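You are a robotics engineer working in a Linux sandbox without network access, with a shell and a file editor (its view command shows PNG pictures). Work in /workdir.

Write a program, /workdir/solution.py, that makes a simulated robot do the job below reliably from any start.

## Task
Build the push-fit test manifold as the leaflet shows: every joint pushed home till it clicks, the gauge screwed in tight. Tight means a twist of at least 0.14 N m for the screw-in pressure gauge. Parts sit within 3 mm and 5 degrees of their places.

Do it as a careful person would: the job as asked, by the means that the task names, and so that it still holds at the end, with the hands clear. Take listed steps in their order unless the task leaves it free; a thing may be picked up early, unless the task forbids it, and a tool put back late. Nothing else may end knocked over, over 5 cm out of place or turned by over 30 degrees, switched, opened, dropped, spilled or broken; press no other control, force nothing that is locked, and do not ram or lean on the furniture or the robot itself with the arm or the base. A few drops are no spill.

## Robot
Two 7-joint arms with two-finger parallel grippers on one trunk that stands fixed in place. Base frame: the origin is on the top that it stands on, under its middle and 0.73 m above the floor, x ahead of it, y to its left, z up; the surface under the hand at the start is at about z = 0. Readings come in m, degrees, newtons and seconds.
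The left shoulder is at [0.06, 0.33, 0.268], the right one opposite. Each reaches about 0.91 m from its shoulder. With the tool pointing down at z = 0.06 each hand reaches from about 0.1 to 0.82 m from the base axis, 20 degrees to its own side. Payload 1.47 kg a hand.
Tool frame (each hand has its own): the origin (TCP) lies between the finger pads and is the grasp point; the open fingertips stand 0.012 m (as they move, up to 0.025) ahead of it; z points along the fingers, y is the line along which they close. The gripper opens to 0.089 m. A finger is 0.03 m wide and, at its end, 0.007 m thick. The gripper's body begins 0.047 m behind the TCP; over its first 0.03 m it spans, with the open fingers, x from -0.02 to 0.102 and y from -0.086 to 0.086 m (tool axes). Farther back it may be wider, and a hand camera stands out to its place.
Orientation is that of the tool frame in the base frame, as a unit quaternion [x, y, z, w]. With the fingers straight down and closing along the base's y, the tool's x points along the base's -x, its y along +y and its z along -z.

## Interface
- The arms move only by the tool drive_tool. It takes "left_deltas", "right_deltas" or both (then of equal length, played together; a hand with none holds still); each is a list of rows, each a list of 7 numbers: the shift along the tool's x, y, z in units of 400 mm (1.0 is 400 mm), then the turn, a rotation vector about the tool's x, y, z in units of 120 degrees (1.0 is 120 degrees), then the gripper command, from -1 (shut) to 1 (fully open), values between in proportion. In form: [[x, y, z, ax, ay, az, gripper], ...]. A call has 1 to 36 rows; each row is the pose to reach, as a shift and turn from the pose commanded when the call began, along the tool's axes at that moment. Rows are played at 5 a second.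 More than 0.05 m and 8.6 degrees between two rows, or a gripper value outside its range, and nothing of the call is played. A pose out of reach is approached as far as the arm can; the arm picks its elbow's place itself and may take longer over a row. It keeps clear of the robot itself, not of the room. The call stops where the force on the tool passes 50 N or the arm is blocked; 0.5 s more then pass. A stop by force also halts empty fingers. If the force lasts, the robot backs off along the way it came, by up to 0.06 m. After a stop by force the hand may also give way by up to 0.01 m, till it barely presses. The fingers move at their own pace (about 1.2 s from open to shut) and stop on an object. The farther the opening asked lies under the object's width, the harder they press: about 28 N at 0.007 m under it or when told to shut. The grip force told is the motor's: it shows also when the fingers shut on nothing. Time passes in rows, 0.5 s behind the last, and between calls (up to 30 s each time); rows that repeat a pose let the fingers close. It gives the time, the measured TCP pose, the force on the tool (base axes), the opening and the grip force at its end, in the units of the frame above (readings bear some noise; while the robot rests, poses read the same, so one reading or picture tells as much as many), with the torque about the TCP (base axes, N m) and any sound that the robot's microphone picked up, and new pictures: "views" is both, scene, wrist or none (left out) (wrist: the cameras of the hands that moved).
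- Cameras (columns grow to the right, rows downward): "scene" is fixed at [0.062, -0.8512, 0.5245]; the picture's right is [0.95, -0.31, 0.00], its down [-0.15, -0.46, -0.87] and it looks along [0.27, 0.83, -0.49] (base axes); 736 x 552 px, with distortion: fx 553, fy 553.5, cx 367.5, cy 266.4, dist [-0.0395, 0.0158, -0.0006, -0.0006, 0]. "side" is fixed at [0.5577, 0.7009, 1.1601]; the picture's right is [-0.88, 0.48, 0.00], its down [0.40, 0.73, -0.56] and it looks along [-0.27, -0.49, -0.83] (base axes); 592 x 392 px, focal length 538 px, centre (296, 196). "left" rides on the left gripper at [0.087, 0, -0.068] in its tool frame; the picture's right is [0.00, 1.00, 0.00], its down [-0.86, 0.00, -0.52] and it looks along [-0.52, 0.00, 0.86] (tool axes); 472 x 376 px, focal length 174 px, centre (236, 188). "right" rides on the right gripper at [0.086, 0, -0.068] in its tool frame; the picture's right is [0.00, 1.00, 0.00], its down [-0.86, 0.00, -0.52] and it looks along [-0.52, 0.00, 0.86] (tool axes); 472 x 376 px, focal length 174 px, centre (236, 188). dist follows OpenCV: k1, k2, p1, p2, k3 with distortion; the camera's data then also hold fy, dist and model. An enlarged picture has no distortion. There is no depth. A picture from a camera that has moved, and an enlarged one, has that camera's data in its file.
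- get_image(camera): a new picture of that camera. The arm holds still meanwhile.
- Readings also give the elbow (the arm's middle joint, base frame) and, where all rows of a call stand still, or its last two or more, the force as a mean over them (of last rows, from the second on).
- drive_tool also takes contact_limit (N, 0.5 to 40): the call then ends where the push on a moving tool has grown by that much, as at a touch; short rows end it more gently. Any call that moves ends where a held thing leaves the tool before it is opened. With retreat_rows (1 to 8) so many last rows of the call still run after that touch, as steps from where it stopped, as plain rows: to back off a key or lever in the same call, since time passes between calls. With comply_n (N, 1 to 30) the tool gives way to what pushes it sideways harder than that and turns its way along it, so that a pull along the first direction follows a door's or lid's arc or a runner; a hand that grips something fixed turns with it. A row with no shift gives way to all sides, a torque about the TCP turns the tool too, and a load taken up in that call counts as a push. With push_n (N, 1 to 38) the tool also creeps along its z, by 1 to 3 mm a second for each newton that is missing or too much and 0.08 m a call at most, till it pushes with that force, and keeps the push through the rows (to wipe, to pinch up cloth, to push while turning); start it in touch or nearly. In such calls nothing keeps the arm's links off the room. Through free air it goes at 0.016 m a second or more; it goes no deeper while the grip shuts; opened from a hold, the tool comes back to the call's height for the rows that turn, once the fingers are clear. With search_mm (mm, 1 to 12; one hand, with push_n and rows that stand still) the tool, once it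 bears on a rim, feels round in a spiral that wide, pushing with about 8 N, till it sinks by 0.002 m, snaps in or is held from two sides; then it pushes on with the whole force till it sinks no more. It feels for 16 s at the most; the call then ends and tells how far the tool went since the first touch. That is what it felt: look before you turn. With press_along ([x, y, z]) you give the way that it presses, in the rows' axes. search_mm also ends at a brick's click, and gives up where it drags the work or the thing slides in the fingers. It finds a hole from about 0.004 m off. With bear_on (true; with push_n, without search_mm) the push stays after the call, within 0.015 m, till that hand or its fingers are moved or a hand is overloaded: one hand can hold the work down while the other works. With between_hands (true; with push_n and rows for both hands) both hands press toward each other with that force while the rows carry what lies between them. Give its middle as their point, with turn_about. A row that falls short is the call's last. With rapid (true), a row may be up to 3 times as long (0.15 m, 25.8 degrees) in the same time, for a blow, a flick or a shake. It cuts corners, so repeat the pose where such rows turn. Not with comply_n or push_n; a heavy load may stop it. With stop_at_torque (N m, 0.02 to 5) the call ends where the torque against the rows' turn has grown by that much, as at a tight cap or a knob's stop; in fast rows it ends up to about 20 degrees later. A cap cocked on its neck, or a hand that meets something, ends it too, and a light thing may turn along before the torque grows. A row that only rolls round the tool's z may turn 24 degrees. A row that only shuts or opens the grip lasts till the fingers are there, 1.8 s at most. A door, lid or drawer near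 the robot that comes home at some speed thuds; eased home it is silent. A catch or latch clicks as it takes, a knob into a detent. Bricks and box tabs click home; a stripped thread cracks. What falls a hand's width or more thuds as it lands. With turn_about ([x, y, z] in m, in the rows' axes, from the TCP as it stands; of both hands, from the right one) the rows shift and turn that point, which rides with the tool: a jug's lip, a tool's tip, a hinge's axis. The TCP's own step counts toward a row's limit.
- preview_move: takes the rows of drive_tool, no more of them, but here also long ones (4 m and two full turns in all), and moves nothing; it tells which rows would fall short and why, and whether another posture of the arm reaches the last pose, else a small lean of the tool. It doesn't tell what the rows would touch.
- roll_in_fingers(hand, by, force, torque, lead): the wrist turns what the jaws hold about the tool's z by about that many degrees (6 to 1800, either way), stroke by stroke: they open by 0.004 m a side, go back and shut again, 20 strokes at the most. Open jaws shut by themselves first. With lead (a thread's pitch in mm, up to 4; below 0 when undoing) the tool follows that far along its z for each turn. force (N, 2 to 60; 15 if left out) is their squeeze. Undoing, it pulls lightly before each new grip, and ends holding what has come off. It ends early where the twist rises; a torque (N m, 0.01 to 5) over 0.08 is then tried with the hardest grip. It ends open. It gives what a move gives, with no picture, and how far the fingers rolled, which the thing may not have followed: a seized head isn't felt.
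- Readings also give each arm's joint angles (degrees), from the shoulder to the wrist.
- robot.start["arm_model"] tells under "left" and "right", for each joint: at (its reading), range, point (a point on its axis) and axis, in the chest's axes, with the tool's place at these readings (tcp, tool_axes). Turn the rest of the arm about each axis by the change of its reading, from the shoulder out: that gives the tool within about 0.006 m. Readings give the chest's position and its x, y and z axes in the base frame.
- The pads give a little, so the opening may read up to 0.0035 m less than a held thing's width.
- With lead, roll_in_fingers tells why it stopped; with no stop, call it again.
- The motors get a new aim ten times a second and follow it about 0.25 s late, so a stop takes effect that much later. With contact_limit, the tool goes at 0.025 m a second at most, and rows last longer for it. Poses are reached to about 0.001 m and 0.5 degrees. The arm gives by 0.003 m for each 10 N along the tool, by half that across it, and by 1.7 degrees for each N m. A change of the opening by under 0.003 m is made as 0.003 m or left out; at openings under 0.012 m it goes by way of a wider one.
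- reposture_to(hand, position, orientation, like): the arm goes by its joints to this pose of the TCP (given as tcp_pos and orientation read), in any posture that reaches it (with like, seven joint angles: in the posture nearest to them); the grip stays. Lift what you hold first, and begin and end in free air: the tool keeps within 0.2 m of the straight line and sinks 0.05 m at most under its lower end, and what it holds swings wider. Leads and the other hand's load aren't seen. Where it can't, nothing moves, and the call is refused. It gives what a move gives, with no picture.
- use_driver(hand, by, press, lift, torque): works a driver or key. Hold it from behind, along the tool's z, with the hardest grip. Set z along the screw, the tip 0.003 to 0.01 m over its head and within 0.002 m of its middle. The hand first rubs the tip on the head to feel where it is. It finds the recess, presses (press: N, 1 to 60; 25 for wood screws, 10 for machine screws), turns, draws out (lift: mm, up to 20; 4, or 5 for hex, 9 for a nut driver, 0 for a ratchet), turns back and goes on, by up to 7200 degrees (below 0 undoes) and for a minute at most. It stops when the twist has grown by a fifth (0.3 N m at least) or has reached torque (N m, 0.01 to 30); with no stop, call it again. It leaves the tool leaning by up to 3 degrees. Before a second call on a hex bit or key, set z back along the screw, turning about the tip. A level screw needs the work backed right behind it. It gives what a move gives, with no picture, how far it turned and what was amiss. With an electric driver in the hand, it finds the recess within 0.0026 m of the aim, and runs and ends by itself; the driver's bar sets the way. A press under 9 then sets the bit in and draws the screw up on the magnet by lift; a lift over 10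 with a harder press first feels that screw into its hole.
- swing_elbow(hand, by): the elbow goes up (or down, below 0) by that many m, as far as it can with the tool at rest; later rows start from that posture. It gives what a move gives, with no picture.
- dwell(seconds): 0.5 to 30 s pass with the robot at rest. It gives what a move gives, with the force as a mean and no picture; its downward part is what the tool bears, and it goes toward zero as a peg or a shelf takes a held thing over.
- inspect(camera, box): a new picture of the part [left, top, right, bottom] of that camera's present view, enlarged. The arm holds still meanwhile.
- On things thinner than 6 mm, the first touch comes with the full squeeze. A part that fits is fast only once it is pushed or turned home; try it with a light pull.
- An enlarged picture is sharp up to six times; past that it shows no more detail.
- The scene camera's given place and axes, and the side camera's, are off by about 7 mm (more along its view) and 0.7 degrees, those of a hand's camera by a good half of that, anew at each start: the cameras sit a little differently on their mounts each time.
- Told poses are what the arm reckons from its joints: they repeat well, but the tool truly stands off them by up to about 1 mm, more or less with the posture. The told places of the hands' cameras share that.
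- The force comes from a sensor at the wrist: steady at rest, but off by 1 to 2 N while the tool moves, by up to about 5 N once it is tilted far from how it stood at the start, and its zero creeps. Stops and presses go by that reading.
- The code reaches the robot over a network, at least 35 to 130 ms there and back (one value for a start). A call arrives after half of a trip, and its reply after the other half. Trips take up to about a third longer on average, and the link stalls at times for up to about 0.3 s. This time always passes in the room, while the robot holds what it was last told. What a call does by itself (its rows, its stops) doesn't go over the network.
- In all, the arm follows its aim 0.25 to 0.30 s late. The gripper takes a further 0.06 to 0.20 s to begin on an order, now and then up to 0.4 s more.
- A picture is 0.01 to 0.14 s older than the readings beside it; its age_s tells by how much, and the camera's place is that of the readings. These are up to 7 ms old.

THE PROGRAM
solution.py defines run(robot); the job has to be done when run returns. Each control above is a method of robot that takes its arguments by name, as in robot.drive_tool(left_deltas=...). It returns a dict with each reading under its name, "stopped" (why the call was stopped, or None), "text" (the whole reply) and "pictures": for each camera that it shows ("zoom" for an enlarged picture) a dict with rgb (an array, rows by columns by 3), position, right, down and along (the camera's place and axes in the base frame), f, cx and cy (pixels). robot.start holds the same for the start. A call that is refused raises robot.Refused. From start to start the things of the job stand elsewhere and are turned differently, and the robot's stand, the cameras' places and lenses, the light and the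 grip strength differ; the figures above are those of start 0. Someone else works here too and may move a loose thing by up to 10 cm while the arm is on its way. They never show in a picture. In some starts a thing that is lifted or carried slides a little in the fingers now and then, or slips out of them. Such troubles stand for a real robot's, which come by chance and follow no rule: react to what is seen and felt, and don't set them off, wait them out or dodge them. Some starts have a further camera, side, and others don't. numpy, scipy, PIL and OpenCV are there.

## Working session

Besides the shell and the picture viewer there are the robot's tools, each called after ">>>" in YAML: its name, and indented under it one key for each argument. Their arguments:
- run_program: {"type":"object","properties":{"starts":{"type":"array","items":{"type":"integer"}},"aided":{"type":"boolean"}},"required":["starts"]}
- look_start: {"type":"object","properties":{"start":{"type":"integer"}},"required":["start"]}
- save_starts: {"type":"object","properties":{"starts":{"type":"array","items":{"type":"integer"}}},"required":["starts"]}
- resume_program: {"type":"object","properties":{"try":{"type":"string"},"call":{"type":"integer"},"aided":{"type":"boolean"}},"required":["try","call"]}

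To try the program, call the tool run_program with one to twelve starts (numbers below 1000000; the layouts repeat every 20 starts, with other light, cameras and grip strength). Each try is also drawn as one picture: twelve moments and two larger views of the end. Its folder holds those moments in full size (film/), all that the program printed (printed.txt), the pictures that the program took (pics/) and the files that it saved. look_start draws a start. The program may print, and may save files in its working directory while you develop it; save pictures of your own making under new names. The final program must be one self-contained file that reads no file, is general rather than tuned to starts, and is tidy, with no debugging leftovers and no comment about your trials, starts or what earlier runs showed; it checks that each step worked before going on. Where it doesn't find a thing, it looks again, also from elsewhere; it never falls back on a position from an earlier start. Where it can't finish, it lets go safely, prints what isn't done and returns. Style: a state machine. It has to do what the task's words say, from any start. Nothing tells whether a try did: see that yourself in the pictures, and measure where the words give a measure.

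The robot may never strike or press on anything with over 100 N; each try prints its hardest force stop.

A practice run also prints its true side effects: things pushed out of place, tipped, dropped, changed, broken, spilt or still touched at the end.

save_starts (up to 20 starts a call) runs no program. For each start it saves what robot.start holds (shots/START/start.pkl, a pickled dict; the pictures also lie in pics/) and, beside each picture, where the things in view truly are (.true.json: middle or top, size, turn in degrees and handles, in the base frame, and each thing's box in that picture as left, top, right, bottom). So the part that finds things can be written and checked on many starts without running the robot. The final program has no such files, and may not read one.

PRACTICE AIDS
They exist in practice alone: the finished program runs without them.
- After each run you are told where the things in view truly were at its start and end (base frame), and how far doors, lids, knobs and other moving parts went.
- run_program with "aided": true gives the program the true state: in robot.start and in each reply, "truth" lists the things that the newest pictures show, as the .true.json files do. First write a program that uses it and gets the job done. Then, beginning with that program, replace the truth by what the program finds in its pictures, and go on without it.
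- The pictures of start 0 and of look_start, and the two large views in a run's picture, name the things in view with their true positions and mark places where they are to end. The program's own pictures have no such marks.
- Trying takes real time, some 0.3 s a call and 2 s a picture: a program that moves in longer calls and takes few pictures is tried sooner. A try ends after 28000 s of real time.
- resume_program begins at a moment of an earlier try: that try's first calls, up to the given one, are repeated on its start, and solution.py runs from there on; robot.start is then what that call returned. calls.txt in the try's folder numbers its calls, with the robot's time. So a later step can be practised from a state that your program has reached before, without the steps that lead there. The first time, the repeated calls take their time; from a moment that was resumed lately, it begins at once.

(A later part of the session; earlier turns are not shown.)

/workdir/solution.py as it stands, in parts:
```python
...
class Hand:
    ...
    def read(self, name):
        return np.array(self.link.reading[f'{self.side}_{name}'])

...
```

```bash
cd /workdir && cat dev/build.py dev/hooks.py dev/x_run.py dev/t11.py dev/fake.py dev/lg.sh dev/ed.py dev/t22.py dev/lib.py
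```

```text
import sys,glob,zlib,base64; sys.path.insert(0,'/workdir/dev')
import lib
# build.py [dbg] [rundir:snapname] [extra files]
a=sys.argv[1:]; extra=[]; tail=''
if a and a[0]=='dbg':
    extra=['/workdir/dev/hooks.py','/workdir/dev/x_run.py']; a=a[1:]; snap=None
    if a and ':' in a[0]:
        d,c=a[0].split(':'); f=sorted(glob.glob(f'/workdir/runs/{d}/snap{c}*.pkl'))[0]; print(f); snap=base64.b64encode(zlib.compress(open(f,'rb').read())).decode(); a=a[1:]
    tail=f'\nSNAP={snap!r}\n'
open('/workdir/solution.py','w').write(lib.source(extra+a)+tail)

import pickle,time,traceback
np.set_printoptions(precision=4,suppress=True,linewidth=220)
class Recorder:
    def __init__(s,robot):
        s.robot=robot; s.Refused=robot.Refused; s.start=robot.start; s.f=open('log.pkl','wb'); pickle.dump(('start',{},dict(robot.start)),s.f); s.t=robot.start['clock']; s.n=0
        s.txt=open('log.txt','w')
    def note(s,*a): print(*a,file=s.txt); s.txt.flush()
    def __getattr__(s,name):
        def call(**kw):
            s.n+=1
            try: r=getattr(s.robot,name)(**kw)
            except s.Refused as e:
                pickle.dump((name,kw,str(e)),s.f); s.note(name,'REFUSED',e); raise
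            pickle.dump((name,kw,dict(r)),s.f); s.f.flush()
            h=kw.get('hand') or kw.get('camera') or ('left' if 'left_deltas' in kw else 'right')
            extra=[l[:260] for l in r['text'].split('\n') if not l.startswith(('left_','right_','left j','right j','chest','clock'))]
            opts={k:v for k,v in kw.items() if k not in('left_deltas','right_deltas','hand','camera','position','orientation','like')}
            if name in('inspect','get_image') : pass
            else: s.note(s.n,name[:5],h[0],len(kw.get(h+'_deltas',())),opts or '','t',r['clock'],np.round(np.array(r[h+'_tcp_pos'])*1000,1),'F',np.array(r[h+'_contact_force']),'T',np.array(r[h+'_wrist_torque']),'w',r[h+'_width'],r[h+'_finger_force'],np.round(r[h+'_joint angles']).astype(int) if name[:3]=='rep' else '',r['stopped'] or '',extra or '')
            return r
        return call

def _rgb(view):
    t=view.tone; g=t[...,2]-(t[...,0]+t[...,1])/3
    return np.clip(np.exp(np.dstack([g+t[...,0],g,g+t[...,1]]))-8,0,255).astype(np.uint8)
def run(robot):
    import os,sys
    rec=Recorder(robot); snap=SNAP and pickle.loads(zlib.decompress(base64.b64decode(SNAP)))
    if snap:
        rec.n=snap['n']; rec.start=dict(snap['reading']); rec.start.update({k:v for k,v in robot.start.items() if k!='pictures'}); rec.start['pictures']={s:dict(f=f,cx=c[0],cy=c[1],rgb=np.zeros((376,472,3))) for s,(f,c) in snap['cams'].items()}
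    job=Job(rec); G=globals(); fit0=fit; cnt=[0]; os.makedirs('fits',exist_ok=True); state=['']
    def fit1(pairs,unknowns,others,widths):
        before=[b.pose for _,b in pairs]; r=fit0(pairs,unknowns,others,widths)
        if state[0] in('survey','calibrate'): return r
        cnt[0]+=1; ims={}
        for (v,b),s,p0 in zip(pairs,r,before):
            if v.tone.shape[0]>400: continue
            im=ims.setdefault(id(v),_rgb(v)); o=Outline(v,b,list(others),.001)
            if len(o.points):
                for p,u in zip(o.pixels,o.pull(.00035)[1]): im[int(round(p[1])),int(round(p[0]))]=(0,255,0) if u>.5 else (255,0,255)
            if b.front==2: rec.note('   in_tool',np.round(job.hand.in_tool[:3,3]*1000,1),np.round(job.hand.in_tool[:3,2],3))
            rec.note('   fit',cnt[0],b.name,'support %.2f'%s,'moved',np.round((b.pose-p0)[:3,3]*1000,1),np.round(rotation_vector(b.pose@inverse(p0)),1),'at',np.round(b.pose[:3,3]*1000,1),'lean %.1f'%lean(b.pose))
        if state[0] in('align','carry','check','exp','grip','approach') and False:
            pickle.dump(([(v.tone.astype(np.float16),v.told,v.lens.correction,v.lens.table,v.focal,v.centre,[(x.name,[(p.corners.astype(np.float32),p.colour) for p in x.pieces],x.pose,x.front) for x in v.scenery],b.name,b.pose,b.front,b.sunk) for v,b in pairs]),open(f'fit{cnt[0]:03d}.pkl','wb'))
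        for k,im in enumerate(ims.values()):
            cv2.putText(im,f'{cnt[0]} {state[0]} '+' '.join('%.2f'%s for s in r),(3,12),0,.45,(255,255,0),1); cv2.imwrite(f'fit{cnt[0]:03d}{"abcdefgh"[k]}.jpg',im[:,:,::-1],[1,95])
        return r
    G['fit']=fit1
    def wrap(name):
        f=getattr(job,name)
        def g():
            state[0]=name; t=time.process_time(); mv=job.hand and job.hand.entered
            rec.note('==',name,job.part and job.part.name,'call',rec.n,*(('pitch',mv.grasp.pitch,np.round(mv.grasp.pose[:3,3]*1000),'cost %.2f'%mv.cost,mv.hand.side) if name=='grip' else ()))
            pickle.dump(take_snap(job,name,rec.n),open(f'snap{rec.n}_{name}.pkl','wb'))
            try: return f()
            except Setback as e: rec.note('!! setback',e); raise
        g.__name__=name; setattr(job,name,g)
    for name in 'survey calibrate search approach grip set_down carry align seat push release press twist screw check recover give_up finish next_step'.split():
        if hasattr(job,name): wrap(name)
    play0=Hand.play
    def play(h,poses,**o):
        r=play0(h,poses,**o)
        if h.load is not None and state[0] in('align','seat','push','exp') and job.seen:
            rec.note('      end-mouth',np.round((h.load.pose[:3,3]-job.seen.mouth)*1000,1),'aimed',np.round(((poses[-1]@h.in_tool)[:3,3]-job.seen.mouth)*1000,1),'lean %.1f'%lean(h.load.pose))
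        return r
    Hand.play=play
    if snap:
        put_snap(job,snap); job.survey=getattr(job,snap['state'])
        if 'experiment' in G: state[0]='exp'; job.survey=lambda: experiment(job,rec)
    try: job.run()
    finally:
        pickle.dump(dict(poses={x.name:x.pose for x in job.bench.known()},extent=job.bench.extent,lens=[(h.lens.correction,h.lens.white,h.lens.table) for h in job.hands]),open('poses.pkl','wb'))
        print('clock',job.link.reading['clock'],'cpu',round(time.process_time()))

import zlib,base64
def _enc(job,v):
    if isinstance(v,Hand): return ('@hand',v.side)
    if isinstance(v,Body): return ('@body',v.name)
    if isinstance(v,(Joint,Grasp,Move)): return ('@obj',type(v).__name__,{k:_enc(job,x) for k,x in v.__dict__.items()})
    return v
def _dec(job,v):
    if isinstance(v,tuple) and len(v) and isinstance(v[0],str):
        if v[0]=='@hand': return job.hands[v[1]=='left']
        if v[0]=='@body': return (job.bench.parts|job.bench.fixtures)[v[1]]
        if v[0]=='@obj': return globals()[v[1]](**{k:_dec(job,x) for k,x in v[2].items()})
    return v
def take_snap(job,state,n):
    b=job.bench
    return dict(state=state,n=n,reading={k:v for k,v in job.link.reading.items() if k!='pictures'},cams={h.side:(h.focal,h.centre) for h in job.hands},clicks=job.link.clicks,
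      job={k:_enc(job,v) for k,v in job.__dict__.items() if k not in('link','bench','hands','planner','overviews','view') and not callable(v)},
      bench={k:v for k,v in b.__dict__.items() if k not in('parts','fixtures')},bodies={k:(x.pose,x.sunk,x.front) for k,x in (b.parts|b.fixtures).items()},
      hands=[({k:_enc(job,v) for k,v in h.__dict__.items() if k not in('link','other','arm','lens')},dict(h.lens.__dict__)) for h in job.hands])
def put_snap(job,s):
    b=job.bench; b.__dict__.update(s['bench']); job.link.clicks=s['clicks']
    for k,(p,su,fr) in s['bodies'].items(): x=(b.parts|b.fixtures)[k]; x.pose,x.sunk,x.front=p,su,fr
    job.__dict__.update({k:_dec(job,v) for k,v in s['job'].items()})
    for h,(d,l) in zip(job.hands,s['hands']): h.__dict__.update({k:_dec(job,v) for k,v in d.items()}); h.lens.__dict__.update(l)
from fake import *
store=pickle.load(open('dev/layouts.pkl','rb'))
def layout(n):
    job,T,M=setup(n); b=job.bench; rnd=np.random.default_rng(n)
    for k,p in b.parts.items():
        c=np.array(T[TN[k]]['centre']); p.pose=store[n%20].get(k)
        if p.pose is None or np.linalg.norm((p.middle()-c)[:2])>.012:
            st=b.stances(p,c,False); p.pose=st[rnd.integers(len(st))] if k[-4:]!='pipe' or k=='yellow pipe' else shift(c[0],c[1],.005)
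        if k!='shut-off valve': p.pose=shift(*c-p.middle())@p.pose
        if k=='yellow pipe' and c[2]<.009: p.pose=shift(*c)@turn('z',bearing(p.pose[:3,2]))@turn('y',90)@shift(z=-.03)
    return job,T,M
def teleport(job,h,pose,w):
    q,_=h.arm.solve(pose[None],h.posture[None],8); job.link.robot.reposture_to; r=job.link.reading
    r[h.side+'_tcp_pos']=pose[:3,3]; r[h.side+'_orientation']=Rotation.from_matrix(pose[:3,:3]).as_quat(); r[h.side+'_joint angles']=np.degrees(q[0]); r[h.side+'_width']=w; h.aim=pose; h.opening=w; h.update()
def pick(job,p,j,out):
    pl=job.planner
    for _ in range(8):
        mv=pl.direct_pick(p,p.pose,j); st=mv is None; mv=mv or pl.staging_pick(p)
        if mv is None: raise NoWay('NONE')
        try: job.take_first([mv]); break
        except NoWay: out.append('x')
    else: raise NoWay('NOROUTE')
    h=mv.hand; out.append(f'{"STAGE " if st else ""}{h.side[0]}{mv.grasp.pitch} {mv.cost:.1f}')
    h.load,h.in_tool,h.span=p,inverse(mv.goal)@p.pose,mv.grasp.width
    if p.name=='yellow pipe' and mv.grasp.pitch is not None and (h.in_tool@mv.grasp.pose)[2,2]*0+(mv.grasp.pose@h.in_tool)[2,2]<0: h.in_tool=h.in_tool@shift(z=p.length)@turn('x',180); out.append('FLIP')
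    teleport(job,h,mv.above,h.span)
    return h,st
if __name__=='__main__':
  for n in map(int,sys.argv[1:]):
    job,T,M=layout(n); b=job.bench; pl=job.planner; outs=[]; t0=time.time()
    for name,host in STEPS:
        job.next_step(); p,j=job.part,job.joint; out=[name[:3]]
        try:
            for _ in range(3):
                h,st=pick(job,p,j,out)
                if not st: break
                mv=job.take_first(pl.useful_stagings(h,j)); p.pose=mv.goal@h.in_tool; h.let_go(mv.opening)
            mv=job.take_first(pl.mountings(h,p,inverse(h.in_tool),h.span,j)); hd=bearing(p.pose[:3,0])
            try: job.take_first(pl.side_views(h,job.host,j))
            except NoWay: out.append('NOWATCH')
            job.hand=h; job.leave_in_joint(); teleport(job,h,mv.goal@shift(z=-.05),mv.opening)
            if pl.barred: out.append(f'b{len(pl.barred)}')
            if name=='shut-off valve':
                e=job.lever_error(); out.append('err%.0f'%e)
                for k in range(4):
                    if abs(e)<1: break
                    for share in (1,.5,.25):
                        ms=pl.turning_picks(p,share*e)
                        if ms: break
                    job.take_first(ms); out.append(f't{share}'); p.pose=p.pose@turn('z',share*e); e=job.lever_error()
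            if name!='gauge': job.take_first(pl.pressings(p))
        except NoWay as e: out.append('FAIL '+str(e)); [h.let_go() for h in job.hands]
        p.pose=j.place(-j.depth,180.); b.mounted.append(name); outs.append(' '.join(out))
    print(n,' | '.join(outs),round(time.time()-t0),flush=True)
"""kinematic stand-in robot for planner checks"""
import sys,pickle,time,json,glob; sys.path.insert(0,'/workdir/dev')
from t_v2 import *
def setup(n,rnd=None):
    class R:
        Refused=KeyError; start=pickle.load(open(f'/workdir/shots/{n%20}/start.pkl','rb'))
        def reposture_to(s,hand,position,orientation,like):
            s.legs+=1; return {'text':'','stopped':None,hand+'_tcp_pos':position,hand+'_orientation':orientation,hand+'_joint angles':like}
        def drive_tool(s,**kw): 
            side='left' if 'left_deltas' in kw else 'right'
            return {'text':'','stopped':None,side+'_width':(kw[side+'_deltas'][-1][6]+1)/2*.0888}
        legs=0
    job=Job(R()); T=truth(n); b=job.bench
    M=np.array(T['red-taped copper pipe']['centre'][:2])-[.08,.335]
    for hand in sorted(job.hands,key=lambda h:abs(h.pose[1,3])): job.travel(job.planner.perch(hand,.29,(.29,)))
    b.fixtures['manifold'].pose=shift(*M); b.fixtures['board'].pose=shift(*M+[.045,-.325]); b.fixtures['rack'].pose=shift(*M+[.04,.305])
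    l=T['leaflet']; b.fixtures['leaflet'].pose=shift(*l['centre'][:2])@turn('z',l['yaw']+90)@shift(-.097)
    b.extent=np.array([M+[-.335,-.655],M+[.44,.655]]); b.surveyed=True
    for hand in job.hands: hand.rest=job.planner.perch(hand,.22,(.52,.48,.44,.4)).posture
    return job,T,M
if __name__=='__main__':
    for n in range(20):
        t=time.time(); job,T,M=setup(n); out=[job.link.robot.legs]
        for hand in job.hands:
            o=np.sign(hand.arm.shoulder[1])
            for yaw in (10,100,190):
                mv=job.planner.viewpoints(hand,np.r_[M,.046],.27,o*(yaw+np.array([0,-15,15,-30,30]))); l=job.link.robot.legs
                m=job.take_first(mv); out.append((round(float(m.cost),2),job.link.robot.legs-l))
        print(n,out,round(time.time()-t,1))
#!/bin/bash
# usage: lg.sh rundir from [to]
sed -n "/$2/,/${3:-ZZZZ}/p" runs/$1/log.txt | sed 's/  */ /g; s/\[ /[/g; s/ \]/]/g' | cut -c1-${W:-230}
def sub(f,a,b,c=1):
    import glob
    f=glob.glob('/workdir/src/'+f+'*')[0] if f.isdigit() else f
    s=open(f).read(); assert a in s,(f,a); assert c==0 or s.count(a)==1,('many',f,a); open(f,'w').write(s.replace(a,b))
def between(f,a,b,new):
    import glob
    f=glob.glob('/workdir/src/'+f+'*')[0] if f.isdigit() else f
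    s=open(f).read(); i=s.index(a); j=s.index(b,i+1) if b else len(s); open(f,'w').write(s[:i]+new+s[j:])
from t11 import *
n=int(sys.argv[1]); target=sys.argv[2]
job,T,M=layout(n); b=job.bench; pl=job.planner
def report(p):
    ch=pl.clear_grasps(p,p.pose,pl.grasps[p.name]); print('choices',len(ch),sorted({str(c[1].pitch) for c in ch}))
    for h in job.hands:
        if not ch: break
        G=np.array([c[2] for c in ch]); q,i=h.arm.postures_for(G); cl=h.arm.clearance(q,pl.obstacles(h,p),gripper_spheres(ch[0][3])) if len(q) else np.zeros(0)
        print(h.side,'ik',len(q),'clear',(cl>0).sum(),'best',cl.max() if len(cl) else None,'moves',len(pl.picks(p,p.pose,pl.grasps[p.name],lambda *a:0)))
p=b.parts[target]; print('M',M,'mid',p.middle(),'axis',p.pose[:3,2],'x',p.pose[:3,0]); report(p)
for name,host in STEPS:
    job.next_step()
    if name==target: report(p); break
    job.part.pose=job.joint.place(-job.joint.depth,180.); b.mounted.append(name)
import glob,sys,types
def source(extra=()):
    return ''.join(open(f).read() for f in sorted(glob.glob('/workdir/src/*.py'))+list(extra))
def load():
    m=types.ModuleType('sol'); sys.modules['sol']=m
    for f in sorted(glob.glob('/workdir/src/*.py')): exec(compile(open(f).read(),f,'exec'),m.__dict__)
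    return m
```

```bash
cd /workdir && python dev/build.py dbg && python -c "import ast;ast.parse(open('solution.py').read())" && (nohup python dev/t11.py $(seq 0 19) > /tmp/t11_a.txt 2>&1 &)
```

```text
(no output)
```

>>> run_program:
  starts: [61,62,64,67]

```text
start 61: the program crashed; ended at 493 s after 251 calls; force stops 0; side effects: none; picture: runs/023_start61/film.png
truly, at the start (base frame, m): red-taped copper pipe middle [0.395, 0.335, 0.07], turned -90.0 degrees; blue-taped copper pipe middle [0.395, 0.275, 0.043], turned -90.0 degrees; green-taped copper pipe middle [0.315, 0.335, 0.055], turned -90.0 degrees; push-fit gauge fitting middle [0.387, -0.06, 0.013], turned 164.0 degrees; screw-in pressure gauge middle [0.375, 0.019, 0.022], turned -140.0 degrees; push-fit relief valve middle [0.222, -0.113, 0.012], turned -163.0 degrees; push-fit shut-off valve middle [0.239, -0.395, 0.011], turned -160.0 degrees; yellow-taped copper pipe middle [0.428, 0.401, 0.008], turned 100.0 degrees; push-fit stop end middle [0.439, -0.145, 0.016], turned -35.0 degrees; leaflet middle [0.624, 0.0, 0.133], turned -90.0 degrees
truly, at the end (base frame, m): red-taped copper pipe middle [0.315, 0.0, 0.117], turned 171.0 degrees; blue-taped copper pipe middle [0.315, 0.095, 0.09], turned -44.0 degrees; green-taped copper pipe middle [0.315, -0.095, 0.102], turned 135.0 degrees; push-fit gauge fitting middle [0.315, 0.0, 0.183], turned 15.0 degrees; screw-in pressure gauge middle [0.315, 0.0, 0.214], turned -145.0 degrees; push-fit relief valve middle [0.222, -0.113, 0.012], turned -163.0 degrees; push-fit shut-off valve middle [0.239, -0.395, 0.011], turned -160.0 degrees; yellow-taped copper pipe middle [0.428, 0.401, 0.008], turned 100.0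 degrees; push-fit stop end middle [0.439, -0.145, 0.016], turned -35.0 degrees; leaflet middle [0.624, 0.0, 0.133], turned -90.0 degrees
grip: the fingers closed to 0 mm on the gauge fitting
approach: the gauge fitting is no longer where it was
clock 492.8 cpu 75
Traceback (most recent call last):
  File "solution.py", line 2191, in run
    try: job.run()
         ~~~~~~~^^
  File "solution.py", line 1680, in run
    state = state()
  File "solution.py", line 2176, in g
    try: return f()
                ~^^
  File "solution.py", line 2002, in check
    proud = self.view_mounted(part, self.host, self.joint)
  File "solution.py", line 2026, in view_mounted
    support = fit([(view, found), (view, base)], [Unknown(found, 'pose', (1, 1, 3), (1, 1, 6), found.pose),
              ~~~^^^^^^^^^^^^^^^^^^^^^^^^^^^^^^^^^^^^^^^^^^^^^^^^^^^^^^^^^^^^^^^^^^^^^^^^^^^^^^^^^^^^^^^^^^
  File "solution.py", line 2162, in fit1
    if b.front==2: rec.note('   in_tool',np.round(job.hand.in_tool[:3,3]*1000,1),np.round(job.hand.in_tool[:3,2],3))
                                                  ~~~~~~~~~~~~~~~~^^^^^^
TypeError: 'NoneType' object is not subscriptable

start 62: the program crashed; ended at 456 s after 233 calls; force stops 0; side effects: none; picture: runs/023_start62/film.png
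truly, at the start (base frame, m): red-taped copper pipe middle [0.345, 0.335, 0.07], turned -90.0 degrees; blue-taped copper pipe middle [0.345, 0.275, 0.043], turned -90.0 degrees; green-taped copper pipe middle [0.265, 0.335, 0.055], turned -90.0 degrees; push-fit gauge fitting middle [0.353, -0.096, 0.013], turned 163.0 degrees; screw-in pressure gauge middle [0.369, -0.359, 0.027], turned 166.0 degrees; push-fit relief valve middle [0.425, -0.417, 0.012], turned 54.0 degrees; push-fit shut-off valve middle [0.376, 0.026, 0.011], turned -177.0 degrees; yellow-taped copper pipe middle [0.183, 0.168, 0.008], turned 142.0 degrees; push-fit stop end middle [0.174, -0.248, 0.016], turned -56.0 degrees; leaflet middle [0.57, 0.015, 0.133], turned -89.0 degrees
truly, at the end (base frame, m): red-taped copper pipe middle [0.265, 0.0, 0.117], turned -91.0 degrees; blue-taped copper pipe middle [0.265, 0.095, 0.09], turned -31.0 degrees; green-taped copper pipe middle [0.265, -0.095, 0.102], turned -30.0 degrees; push-fit gauge fitting middle [0.265, 0.0, 0.183], turned 164.0 degrees; screw-in pressure gauge middle [0.265, 0.0, 0.214], turned -66.0 degrees; push-fit relief valve middle [0.425, -0.417, 0.012], turned 54.0 degrees; push-fit shut-off valve middle [0.376, 0.026, 0.011], turned -177.0 degrees; yellow-taped copper pipe middle [0.183, 0.168, 0.008], turned 142.0 degrees; push-fit stop end middle [0.174, -0.248, 0.016], turned -56.0 degrees; leaflet middle [0.57, 0.015, 0.133], turned -89.0 degrees
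grip: the lift was stopped
clock 456.1 cpu 67
Traceback (most recent call last):
  File "solution.py", line 2191, in run
    try: job.run()
         ~~~~~~~^^
  File "solution.py", line 1680, in run
    state = state()
  File "solution.py", line 2176, in g
    try: return f()
                ~^^
  File "solution.py", line 2002, in check
    proud = self.view_mounted(part, self.host, self.joint)
  File "solution.py", line 2026, in view_mounted
    support = fit([(view, found), (view, base)], [Unknown(found, 'pose', (1, 1, 3), (1, 1, 6), found.pose),
              ~~~^^^^^^^^^^^^^^^^^^^^^^^^^^^^^^^^^^^^^^^^^^^^^^^^^^^^^^^^^^^^^^^^^^^^^^^^^^^^^^^^^^^^^^^^^^
  File "solution.py", line 2162, in fit1
    if b.front==2: rec.note('   in_tool',np.round(job.hand.in_tool[:3,3]*1000,1),np.round(job.hand.in_tool[:3,2],3))
                                                  ~~~~~~~~~~~~~~~~^^^^^^
TypeError: 'NoneType' object is not subscriptable

start 64: the program crashed; ended at 491 s after 283 calls; force stops 0; side effects: none; picture: runs/023_start64/film.png
truly, at the start (base frame, m): red-taped copper pipe middle [0.295, 0.335, 0.07], turned -90.0 degrees; blue-taped copper pipe middle [0.295, 0.275, 0.043], turned -90.0 degrees; green-taped copper pipe middle [0.215, 0.335, 0.055], turned -90.0 degrees; push-fit gauge fitting middle [0.2, -0.415, 0.018], turned 69.0 degrees; screw-in pressure gauge middle [0.38, -0.278, 0.022], turned -77.0 degrees; push-fit relief valve middle [0.4, -0.385, 0.012], turned -72.0 degrees; push-fit shut-off valve middle [0.3, 0.111, 0.011], turned 35.0 degrees; yellow-taped copper pipe middle [0.445, 0.281, 0.008], turned -149.0 degrees; push-fit stop end middle [0.124, -0.07, 0.016], turned 111.0 degrees; leaflet middle [0.518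, 0.003, 0.133], turned -90.0 degrees
truly, at the end (base frame, m): red-taped copper pipe middle [0.215, 0.0, 0.117], turned -31.0 degrees; blue-taped copper pipe middle [0.215, 0.095, 0.09], turned -44.0 degrees; green-taped copper pipe middle [0.215, -0.095, 0.102], turned -13.0 degrees; push-fit gauge fitting middle [0.215, 0.0, 0.183], turned 105.0 degrees; screw-in pressure gauge middle [0.215, 0.0, 0.214], turned 7.0 degrees; push-fit relief valve middle [0.4, -0.385, 0.012], turned -72.0 degrees; push-fit shut-off valve middle [0.3, 0.111, 0.011], turned 35.0 degrees; yellow-taped copper pipe middle [0.445, 0.281, 0.008], turned -149.0 degrees; push-fit stop end middle [0.124, -0.07, 0.016], turned 111.0 degrees; leaflet middle [0.518, 0.003, 0.133], turned -90.0 degrees
carry: no way to get a hand there
carry: no way to get a hand there
clock 491.3 cpu 84
Traceback (most recent call last):
  File "solution.py", line 2191, in run
    try: job.run()
         ~~~~~~~^^
  File "solution.py", line 1680, in run
    state = state()
  File "solution.py", line 2176, in g
    try: return f()
                ~^^
  File "solution.py", line 2002, in check
    proud = self.view_mounted(part, self.host, self.joint)
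  File "solution.py", line 2026, in view_mounted
    support = fit([(view, found), (view, base)], [Unknown(found, 'pose', (1, 1, 3), (1, 1, 6), found.pose),
              ~~~^^^^^^^^^^^^^^^^^^^^^^^^^^^^^^^^^^^^^^^^^^^^^^^^^^^^^^^^^^^^^^^^^^^^^^^^^^^^^^^^^^^^^^^^^^
  File "solution.py", line 2162, in fit1
    if b.front==2: rec.note('   in_tool',np.round(job.hand.in_tool[:3,3]*1000,1),np.round(job.hand.in_tool[:3,2],3))
                                                  ~~~~~~~~~~~~~~~~^^^^^^
TypeError: 'NoneType' object is not subscriptable

start 67: the program crashed; ended at 433 s after 225 calls; force stops 0; side effects: none; picture: runs/023_start67/film.png
truly, at the start (base frame, m): red-taped copper pipe middle [0.345, 0.285, 0.07], turned -90.0 degrees; blue-taped copper pipe middle [0.345, 0.225, 0.043], turned -90.0 degrees; green-taped copper pipe middle [0.265, 0.285, 0.055], turned -90.0 degrees; push-fit gauge fitting middle [0.411, -0.532, 0.013], turned -95.0 degrees; screw-in pressure gauge middle [0.467, -0.315, 0.022], turned 73.0 degrees; push-fit relief valve middle [0.377, -0.203, 0.012], turned -166.0 degrees; push-fit shut-off valve middle [0.213, -0.277, 0.015], turned 90.0 degrees; yellow-taped copper pipe middle [0.365, -0.079, 0.008], turned -32.0 degrees; push-fit stop end middle [0.188, -0.376, 0.016], turned -48.0 degrees; leaflet middle [0.578, -0.001, 0.133], turned -91.0 degrees
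truly, at the end (base frame, m): red-taped copper pipe middle [0.265, -0.05, 0.117], turned -18.0 degrees; blue-taped copper pipe middle [0.265, 0.045, 0.09], turned -109.0 degrees; green-taped copper pipe middle [0.265, -0.145, 0.102], turned -30.0 degrees; push-fit gauge fitting middle [0.265, -0.05, 0.183], turned -45.0 degrees; screw-in pressure gauge middle [0.265, -0.05, 0.214], turned -178.0 degrees; push-fit relief valve middle [0.377, -0.203, 0.012], turned -166.0 degrees; push-fit shut-off valve middle [0.213, -0.277, 0.015], turned 90.0 degrees; yellow-taped copper pipe middle [0.365, -0.079, 0.008], turned -32.0 degrees; push-fit stop end middle [0.188, -0.376, 0.016], turned -48.0 degrees; leaflet middle [0.578, -0.001, 0.133], turned -91.0 degrees
clock 432.8 cpu 68
Traceback (most recent call last):
  File "solution.py", line 2191, in run
    try: job.run()
         ~~~~~~~^^
  File "solution.py", line 1680, in run
    state = state()
  File "solution.py", line 2176, in g
    try: return f()
                ~^^
  File "solution.py", line 2002, in check
    proud = self.view_mounted(part, self.host, self.joint)
  File "solution.py", line 2026, in view_mounted
    support = fit([(view, found), (view, base)], [Unknown(found, 'pose', (1, 1, 3), (1, 1, 6), found.pose),
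              ~~~^^^^^^^^^^^^^^^^^^^^^^^^^^^^^^^^^^^^^^^^^^^^^^^^^^^^^^^^^^^^^^^^^^^^^^^^^^^^^^^^^^^^^^^^^^
  File "solution.py", line 2162, in fit1
    if b.front==2: rec.note('   in_tool',np.round(job.hand.in_tool[:3,3]*1000,1),np.round(job.hand.in_tool[:3,2],3))
                                                  ~~~~~~~~~~~~~~~~^^^^^^
TypeError: 'NoneType' object is not subscriptable
```

```bash
cd /workdir && sed -i 's/if b.front==2: rec.note/if b.front==2 and job.hand.in_tool is not None: rec.note/' dev/x_run.py && cat /tmp/t11_a.txt; grep -n "setback\|^==" runs/023_start61/log.txt | sed -n 20,50p
```

```text
0 red r15 1.3 | blu r-15 0.9 | gre r15 1.0 | gau l-75 1.1 | gau l0 0.4 | rel r-45 1.4 | shu r-45 1.7 err-60 t1 | yel l-75 1.3 | sto x x r45 2.9 b2 30
1 red l0 1.0 | blu r0 0.6 | gre r-15 1.0 | gau l-90 1.2 | gau r0 0.9 | rel r-75 1.8 | shu l-75 2.7 err-90 t1 | yel l-45 1.3 | sto l0 0.5 55
2 red r15 1.2 | blu r0 0.5 | gre r-15 1.0 | gau l-90 1.2 | gau r0 1.2 | rel r-45 1.1 | shu r-45 1.6 err-60 t1 | yel r-60 1.4 | sto l-30 1.5 68
3 red r15 1.2 | blu r0 0.5 | gre r15 1.2 b1 | gau l-45 2.5 | gau l0 0.4 | rel x x x FAIL NONE | shu STAGE r-120 1.1 r-45 1.8 err-60 t1 | yel l-60 1.8 | sto r-15 1.0 67
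4 red r15 1.2 | blu r0 0.5 | gre r15 1.2 | gau r-45 1.2 | gau l0 0.6 | rel r-90 1.4 | shu r-45 1.9 err-75 t1 | yel l-45 1.4 | sto x x x x x x l15 2.1 b6 48
5 red l0 1.0 | blu r0 0.6 | gre r-15 1.0 | gau r-75 1.7 | gau r0 0.6 | rel l-45 0.7 | shu r-60 2.0 err-45 t1 | yel STAGE r-105 0.3 FLIP r-60 1.2 FLIP | sto r-15 0.9 37
6 red r15 1.2 | blu r0 0.5 | gre r15 1.2 b1 | gau x r-75 1.8 b1 | gau l0 0.4 | rel l-45 1.0 | shu r-45 2.0 err-45 t1 | yel x x FAIL NONE | sto x FAIL NONE 34
7 red r0 0.9 | blu r0 0.5 | gre r-15 1.1 | gau r-75 1.1 | gau r0 0.6 | rel r-45 0.8 | shu l60 2.2 err-105 t1 | yel r-45 1.1 | sto l-30 1.6 39
8 red r15 1.3 | blu r-15 0.9 | gre r15 1.0 | gau r75 1.3 | gau l0 0.4 | rel l-45 1.3 | shu l-90 3.1 b2 err-120 t1 | yel l-75 1.5 | sto r0 0.7 37
9 red l0 1.0 | blu r0 0.7 | gre r-15 1.0 | gau l-60 2.3 b1 | gau STAGE l-30 0.6 l0 0.5 | rel l-60 1.0 | shu l-45 2.0 err-60 t1 | yel l-45 1.1 | sto l0 0.7 32
10 red l0 1.1 | blu l-15 1.1 b2 | gre r30 1.3 | gau r-45 0.8 | gau l0 0.7 | rel l-45 0.8 | shu r-60 2.1 FAIL no way to get a hand there | yel l-45 1.9 | sto l0 0.7 31
11 red r15 1.2 | blu r0 0.5 | gre r-15 1.2 b1 | gau l-60 0.8 | gau l0 0.4 | rel x x FAIL NONE | shu l-75 2.9 err-105 t1 | yel l-45 1.5 | sto x x x x x x x FAIL NONE 43
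12 red r30 1.4 | blu r-15 0.9 | gre r30 1.3 | gau l-90 1.9 | gau STAGE l-30 0.6 l0 0.6 | rel l-45 1.1 | shu l-90 2.9 err-150 t0.5 t1 | yel l-75 3.2 | sto l-30 1.5 32
13 red l0 1.0 | blu l15 1.0 | gre r15 1.0 | gau STAGE rNone 1.4 r-45 0.7 | gau r0 1.9 | rel l-60 1.0 FAIL no way to get a hand there | shu l-60 2.2 err-60 t1 | yel r-45 0.9 FLIP | sto l0 0.6 26
172:== release blue pipe call 116
175:== check blue pipe call 118
176:== next_step blue pipe call 118
177:== approach green pipe call 118
188:== grip green pipe call 126 pitch -15 [-6.  0. 68.] cost 0.65 right
201:== carry green pipe call 134
212:== align green pipe call 141
227:== seat green pipe call 146
232:== push green pipe call 148
243:== release green pipe call 153
246:== check green pipe call 155
247:== next_step green pipe call 155
248:== approach gauge fitting call 155
257:== grip gauge fitting call 162 pitch -90 [-13.   0.  10.] cost 1.22 right
264:!! setback the fingers closed to 0 mm on the gauge fitting
265:== recover gauge fitting call 167
270:== approach gauge fitting call 171
275:!! setback the gauge fitting is no longer where it was
276:== recover gauge fitting call 174
278:== search gauge fitting call 175
282:== approach gauge fitting call 178
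290:== grip gauge fitting call 184 pitch -60 [-17.   0.  16.] cost 0.93 left
303:== carry gauge fitting call 192
313:== align gauge fitting call 198
328:== seat gauge fitting call 203
333:== push gauge fitting call 205
350:== release gauge fitting call 213
353:== check gauge fitting call 215
354:== next_step gauge fitting call 215
355:== approach gauge call 215
363:== grip gauge call 221 pitch 0 [ 5.  0. 44.] cost 0.84 right
```

```bash
cd /workdir && W=220 dev/lg.sh 023_start61 '== approach gauge fitting call 155' '== carry gauge fitting'; W=220 dev/lg.sh 023_start62 'setback' '== carry' | head -30; grep -n -B12 "setback" runs/023_start62/log.txt | cut -c1-260 | sed 's/  */ /g'
```

```text
== approach gauge fitting call 155
156 repos l 0 t 254.3 [313.4 378.5 258.3] F [0.2 0.4 0.3] T [-0.08 0.04 -0.01] w 0.0396 0.1 [11 -47 -5 151 -22 78 -17] 
157 repos l 0 t 258.4 [220.1 520. 429.9] F [0.4 0.4 0.2] T [-0.06 0.07 0.] w 0.0396 0.0 [-45 -30 1 109 -6 112 150] 
158 drive l 1 t 259.3 [219.9 519.6 429.9] F [0.1 0.3 0.2] T [-0.05 0.02 0.] w 0.0396 0.0 
159 repos r 0 t 260.8 [494.7 -3.7 256.5] F [-0.5 -0.3 -0.7] T [0.04 -0.09 0.03] w 0.0273 0.1 [42 5 -2 110 -10 54 15] 
160 repos r 0 t 262.6 [389.8 -60.2 126.8] F [-0.3 -0.4 -0.5] T [0.05 -0.04 0.04] w 0.0273 0.0 [42 -2 -1 138 -9 40 64] 
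161 drive r 1 t 263.9 [389.9 -59.9 127.] F [-0.3 -0.4 -0.5] T [0.05 -0.05 0.04] w 0.0464 0.1 
 fit 33 gauge fitting support 0.75 moved [0.7 -0.2 1.] [1.5 -0.5 0.3] at [407.5 -65.8 16.8] lean 96.8
 fit 34 gauge fitting support 0.75 moved [0.3 0.2 1.] [1.5 -0.5 0.4] at [407.5 -65.8 16.8] lean 96.8
== grip gauge fitting call 162 pitch -90 [-13. 0. 10.] cost 1.22 right
163 drive r 5 t 266.2 [396.7 -63.2 63.2] F [-0.2 -0.3 -0.3] T [0.04 -0.03 0.04] w 0.0464 0.0 
 fit 35 gauge fitting support 0.41 moved [0.2 -0.1 0.7] [0.6 -0.4 0.1] at [407.7 -65.9 17.4] lean 97.1
 fit 35 gauge fitting support 0.75 moved [0.2 -0.1 0.7] [0.6 -0.4 0.1] at [407.7 -65.9 17.4] lean 97.1
165 drive r 1 t 267.4 [396.6 -62.7 57.4] F [-0.1 -0.3 -0.2] T [0.05 -0.02 0.04] w 0.0464 0.1 
166 drive r 10 {'contact_limit': 6} t 270.1 [396.9 -62.9 29.7] F [0.2 -0.2 -0.1] T [0.02 0.04 0.03] w 0.0464 0.0 
167 drive r 1 t 271.7 [396.6 -62.8 29.5] F [-0.2 -0.4 0.4] T [0.05 -0.02 0.04] w 0.0 22.7 
!! setback the fingers closed to 0 mm on the gauge fitting
== recover gauge fitting call 167
168 drive r 1 t 273.4 [396.6 -62.8 29.4] F [-0.2 -0.5 0.2] T [0.07 -0.03 0.04] w 0.0464 0.0 
169 drive r 5 t 275.1 [396.4 -62.4 64.9] F [-0.2 -0.5 -0.1] T [0.07 -0.02 0.04] w 0.0464 0.2 
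170 drive r 4 t 276.5 [388.9 -60.8 129.1] F [0. -0.5 -0.1] T [0.07 0.01 0.04] w 0.0464 0.1 
171 drive l 1 t 277.4 [219.9 519.6 430.] F [0.2 0.2 0.2] T [-0.02 0.04 0.] w 0.0396 0.1 
== approach gauge fitting call 171
172 repos r 0 t 279.3 [395.1 -40.5 129.4] F [0.1 -0.6 -0.2] T [0.08 0.03 0.03] w 0.0464 0.1 [40 10 7 121 -16 60 73] 
173 drive r 1 t 280.1 [395.1 -40.5 129.3] F [0.1 -0.5 -0.2] T [0.06 0.02 0.03] w 0.0464 0.0 
 fit 36 gauge fitting support 0.28 moved [-1.1 -0.6 -2.2] [7.1 1.4 -1.5] at [396.3 -70.8 15.2] lean 93.6
 fit 37 gauge fitting support 0.33 moved [-0.9 -0.4 -0.6] [-3. 5.9 3.1] at [361.3 -49.8 12.8] lean 88.3
!! setback the gauge fitting is no longer where it was
== recover gauge fitting call 174
175 drive r 1 t 281.7 [395.1 -40.5 129.3] F [0.2 -0.6 -0.2] T [0.07 0.03 0.03] w 0.0464 0.0 
== search gauge fitting call 175
176 repos r 0 t 284.0 [371.1 -79.9 216.2] F [0. -0.8 -0.5] T [0.12 0.03 0.03] w 0.0464 0.1 [39 -12 0 132 0 60 99] 
177 drive r 1 t 284.9 [371.3 -79.5 216.3] F [-0.2 -0.6 -0.5] T [0.08 -0.01 0.03] w 0.0464 0.0 
 fit 38 gauge fitting support 0.83 moved [0.9 -0.9 1.6] [-0.9 -5.1 -3.6] at [504.2 -47.9 15.] lean 94.9
== approach gauge fitting call 178
179 repos r 0 t 289.0 [219.3 -520.5 429.5] F [0.3 -0.5 -0.3] T [0.07 0.06 0.01] w 0.0464 0.0 [-44 -30 0 109 -7 112 150] 
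180 drive r 1 t 289.9 [219.3 -520.5 429.5] F [0.5 -0.4 -0.5] T [0.07 0.1 0.02] w 0.0464 0.0 
181 repos l 0 t 291.8 [515.4 368.7 292.3] F [0. 0.6 0.1] T [-0.09 0.01 -0.02] w 0.0396 0.0 [-18 -5 37 125 -57 76 131] 
182 repos l 0 t 293.3 [449.2 -54.2 119.3] F [0. 0.6 0.] T [-0.07 0.03 -0.05] w 0.0396 0.0 [-1 28 59 121 -77 55 113] 
183 drive l 1 t 294.3 [449.4 -54.4 119.5] F [0.1 0.8 0.3] T [-0.1 0.06 -0.06] w 0.0464 0.0 
 fit 39 gauge fitting support 0.86 moved [0.6 -0. 0.] [2.4 0.1 0.1] at [503.9 -47.3 15.] lean 95.1
 fit 40 gauge fitting support 0.86 moved [1.1 -1.2 1.8] [3.2 -4.7 -3.5] at [503.9 -47.3 15.2] lean 95.1
== grip gauge fitting call 184 pitch -60 [-17. 0. 16.] cost 0.93 left
185 drive l 5 t 296.4 [486.3 -49.3 65.2] F [0.2 0.6 0.3] T [-0.07 0.06 -0.05] w 0.0464 0.1 
 fit 41 gauge fitting support 0.79 moved [0. 0.1 0.9] [-0.6 -1.2 -0.1] at [503.9 -47.2 15.9] lean 96.1
 fit 41 gauge fitting support 0.86 moved [0. 0.1 0.9] [-0.6 -1.2 -0.1] at [503.9 -47.2 15.9] lean 96.1
187 drive l 1 t 297.8 [486.4 -49.3 58.9] F [0.2 0.6 0.3] T [-0.07 0.06 -0.05] w 0.0464 0.2 
188 drive l 10 {'contact_limit': 6} t 300.4 [486. -49. 31.3] F [0.2 0.5 0.5] T [-0.07 0.07 -0.05] w 0.0464 0.0 
189 drive l 1 t 301.9 [485.9 -48.9 31.2] F [0.1 0.6 0.7] T [-0.09 0.08 -0.06] w 0.0268 27.7 
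190 drive l 6 t 303.8 [485.6 -49.3 67.] F [0.1 0.5 -0.1] T [-0.06 0.04 -0.04] w 0.0268 28.2 
191 drive l 4 t 305.2 [448.1 -53.2 118.5] F [0.5 0.5 0.1] T [-0.07 0.1 -0.04] w 0.0268 28.0 
 in_tool [5.6 -0.3 23.3] [-0.861 -0.006 -0.509]
 fit 42 gauge fitting support 0.75 moved [0.1 0.3 -0.2] [0. 0.7 -0.3] at [466.2 -50.9 103.] lean 95.6
 in_tool [5.3 -0.3 23.5] [-0.859 -0.006 -0.513]
 fit 43 gauge fitting support 0.76 moved [-0. 0.3 -0.5] [0.1 0.9 -0.3] at [466.1 -50.9 102.7] lean 95.3
== carry gauge fitting call 192
!! setback the lift was stopped
== recover gauge fitting call 156
157 drive r 1 t 247.1 [219.9 -519.9 430.1] F [0.4 -0.2 0.5] T [0.03 0.05 -0.02] w 0.0273 0.1 
== search gauge fitting call 157
158 repos l 0 t 249.2 [355.6 -99.4 216.5] F [-0.1 0.5 -0.1] T [-0.05 -0.01 -0.01] w 0.0 20.6 [50 10 6 106 -1 64 26] 
159 drive l 1 t 250.7 [355.8 -99.9 217.] F [0. 0.6 0.3] T [-0.09 0. 0.] w 0.04 0.0 
 fit 34 gauge fitting support 0.79 moved [-0.8 0.5 0.1] [2.6 7.1 4.4] at [346.7 -20.4 13.5] lean 90.3
== approach gauge fitting call 160
161 drive l 1 t 253.0 [355.8 -99.9 216.9] F [0.1 0.6 0.] T [-0.09 0.02 0.] w 0.04 0.1 
162 repos l 0 t 255.6 [316.1 -168.2 290.7] F [0.1 0.7 0.2] T [-0.09 0.05 -0.04] w 0.04 0.0 [55 10 19 100 -32 67 104] 
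163 repos l 0 t 257.2 [339.3 -46.4 126.8] F [0. 0.9 0.] T [-0.13 0. 0.] w 0.04 0.0 [57 14 2 115 -13 62 140] 
164 drive l 1 t 258.1 [339.1 -46.6 127.9] F [0.1 0.8 0.1] T [-0.13 0.02 0.] w 0.04 0.0 
 fit 35 gauge fitting support 0.78 moved [-0.2 0. -0.2] [0.9 -0. 0.4] at [346.5 -20.3 13.3] lean 91.2
 fit 36 gauge fitting support 0.78 moved [-0.2 0. -0.2] [0.9 -0. 0.4] at [346.5 -20.3 13.3] lean 91.2
== grip gauge fitting call 165 pitch -75 [-16. 0. 10.] cost 1.02 left
166 drive l 5 t 260.6 [343.4 -30.2 64.2] F [0.3 1. 0.3] T [-0.16 0.06 0.01] w 0.04 0.1 
 fit 37 gauge fitting support 0.80 moved [-0. -0.3 -1.4] [-0.3 0.5 -0.] at [346.5 -20.6 11.8] lean 90.7
 fit 37 gauge fitting support 0.76 moved [-0. -0.3 -1.4] [-0.3 0.5 -0.] at [346.5 -20.6 11.8] lean 90.7
168 drive l 1 t 261.8 [343.9 -30.7 56.1] F [0.2 0.5 0.3] T [-0.09 0.04 0.01] w 0.04 0.1 
169 drive l 10 {'contact_limit': 6} t 264.5 [343.9 -30.6 28.5] F [1. 1.1 0.6] T [-0.15 0.05 0.] w 0.04 0.2 
170 drive l 1 t 265.8 [344. -31.1 29.] F [1.6 1.5 3.2] T [-0.23 0.01 0.02] w 0.0248 27.9 
171 drive l 5 t 267.4 [343.2 -30.7 61.9] F [0.4 0.9 0.] T [-0.13 0.07 0.01] w 0.0248 28.0 
172 drive l 4 t 268.9 [338.9 -48. 125.7] F [0.2 1.1 0.1] T [-0.17 0.05 -0.01] w 0.0248 28.0 
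 in_tool [6. -0.7 18.8] [-0.965 -0.001 -0.263]
 fit 38 gauge fitting support 0.66 moved [-0.6 0.4 0.7] [-0.3 -0.8 -0.1] at [341.1 -37.3 109.2] lean 90.6
 in_tool [7.1 -0.7 17.8] [-0.967 -0.001 -0.255]
 fit 39 gauge fitting support 0.66 moved [-0.4 1.1 2.] [0.1 -0.9 -0.1] at [341.2 -36.5 110.5] lean 91.0
== carry gauge fitting call 173
240-148 drive l 1 t 235.4 [356.7 -98.5 127.2] F [-0.1 0.7 0.1] T [-0.11 0. 0. ] w 0.0465 0.1 
241- fit 31 gauge fitting support 0.75 moved [ 0.5 -0.2 2. ] [-0.2 -2.5 0.6] at [ 372.2 -102.5 16.9] lean 96.6
242- fit 32 gauge fitting support 0.75 moved [0.6 0.3 2. ] [-0.2 -2.5 0.6] at [ 372.2 -102.5 16.9] lean 96.6
243-== grip gauge fitting call 149 pitch -90 [-13. 0. 10.] cost 1.03 left
244-150 drive l 5 t 237.6 [361.1 -99.2 63.7] F [-0.1 0.6 0.5] T [-0.09 0. -0.01] w 0.0465 0.0 
245- fit 33 gauge fitting support 0.75 moved [ 0.1 -0.1 0.1] [ 0. 0.1 -0. ] at [ 372.3 -102.6 17. ] lean 96.5
246- fit 33 gauge fitting support 0.75 moved [ 0.1 -0.1 0.1] [ 0. 0.1 -0. ] at [ 372.3 -102.6 17. ] lean 96.5
247-152 drive l 1 t 238.9 [361.4 -99.4 57.3] F [0.4 0.5 0.6] T [-0.08 0.07 0. ] w 0.0465 0.0 
248-153 drive l 10 {'contact_limit': 6} t 241.6 [361.7 -99.6 28.6] F [0. 0.9 0.4] T [-0.14 0.02 -0.01] w 0.0465 0.0 
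249-154 drive l 1 t 243.0 [361.5 -99.5 28.6] F [0. 1. 0.6] T [-0.14 0.02 -0.01] w 0.0267 28.1 
250-155 drive l 6 t 244.9 [361.2 -99.2 65. ] F [0. 0.8 0.2] T [-0.11 0.01 0. ] w 0.0267 28.2 
251-156 drive l 4 t 246.3 [354.9 -96.9 124.5] F [0.4 0.9 0. ] T [-0.12 0.07 -0.02] w 0.0 19.4 stopped in row 4 (left hand): the held thing left the tool; the commanded pose is now the measured one ['stopped in row 4 (left hand): the held thing left the tool
252:!! setback the lift was stopped
```

```bash
cd /workdir && grep -n -B8 -A3 "setback" runs/023_start64/log.txt | cut -c1-330 | sed 's/  */ /g'; cat runs/023_start61/printed.txt | head; ls runs/023_start61 | head -30
```

```text
267-reposture_to REFUSED it found no way there; nothing moved
268-reposture_to REFUSED it found no way there; nothing moved
269-reposture_to REFUSED it found no way there; nothing moved
270-reposture_to REFUSED it found no way there; nothing moved
271-reposture_to REFUSED it found no way there; nothing moved
272-reposture_to REFUSED it found no way there; nothing moved
273-reposture_to REFUSED it found no way there; nothing moved
274-reposture_to REFUSED it found no way there; nothing moved
275:!! setback no way to get a hand there
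276-== recover gauge fitting call 176
277-177 drive l 1 t 264.7 [220.1 520.1 430.2] F [-1. -0.7 -0.3] T [ 0.09 -0.14 -0.04] w 0.0887 0.0 
278- in_tool [-3.2 0.4 16.8] [-0.697 -0.005 -0.717]
--
287-reposture_to REFUSED it found no way there; nothing moved
288-reposture_to REFUSED it found no way there; nothing moved
289-reposture_to REFUSED it found no way there; nothing moved
290-reposture_to REFUSED it found no way there; nothing moved
291-reposture_to REFUSED it found no way there; nothing moved
292-reposture_to REFUSED it found no way there; nothing moved
293-reposture_to REFUSED it found no way there; nothing moved
294-reposture_to REFUSED it found no way there; nothing moved
295:!! setback no way to get a hand there
296-== recover gauge fitting call 190
297- in_tool [-3.3 0.4 16.9] [-0.696 -0.006 -0.718]
298- fit 37 gauge fitting support 0.64 moved [ 0. 0.1 -0. ] [0.1 0. 0.1] at [443.8 21.8 266.7] lean 47.5
grip: the fingers closed to 0 mm on the gauge fitting
approach: the gauge fitting is no longer where it was
clock 492.8 cpu 75
Traceback (most recent call last):
  File "solution.py", line 2191, in run
    try: job.run()
calls.txt
film
film.png
fit001a.jpg
fit002a.jpg
fit003a.jpg
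fit004a.jpg
fit004b.jpg
fit005a.jpg
fit006a.jpg
fit007a.jpg
fit008a.jpg
fit009a.jpg
fit009b.jpg
fit010a.jpg
fit010b.jpg
fit011a.jpg
fit012a.jpg
fit013a.jpg
fit014a.jpg
fit015a.jpg
fit015b.jpg
fit016a.jpg
fit017a.jpg
fit018a.jpg
fit019a.jpg
fit020a.jpg
fit020b.jpg
fit021a.jpg
fit021b.jpg
```

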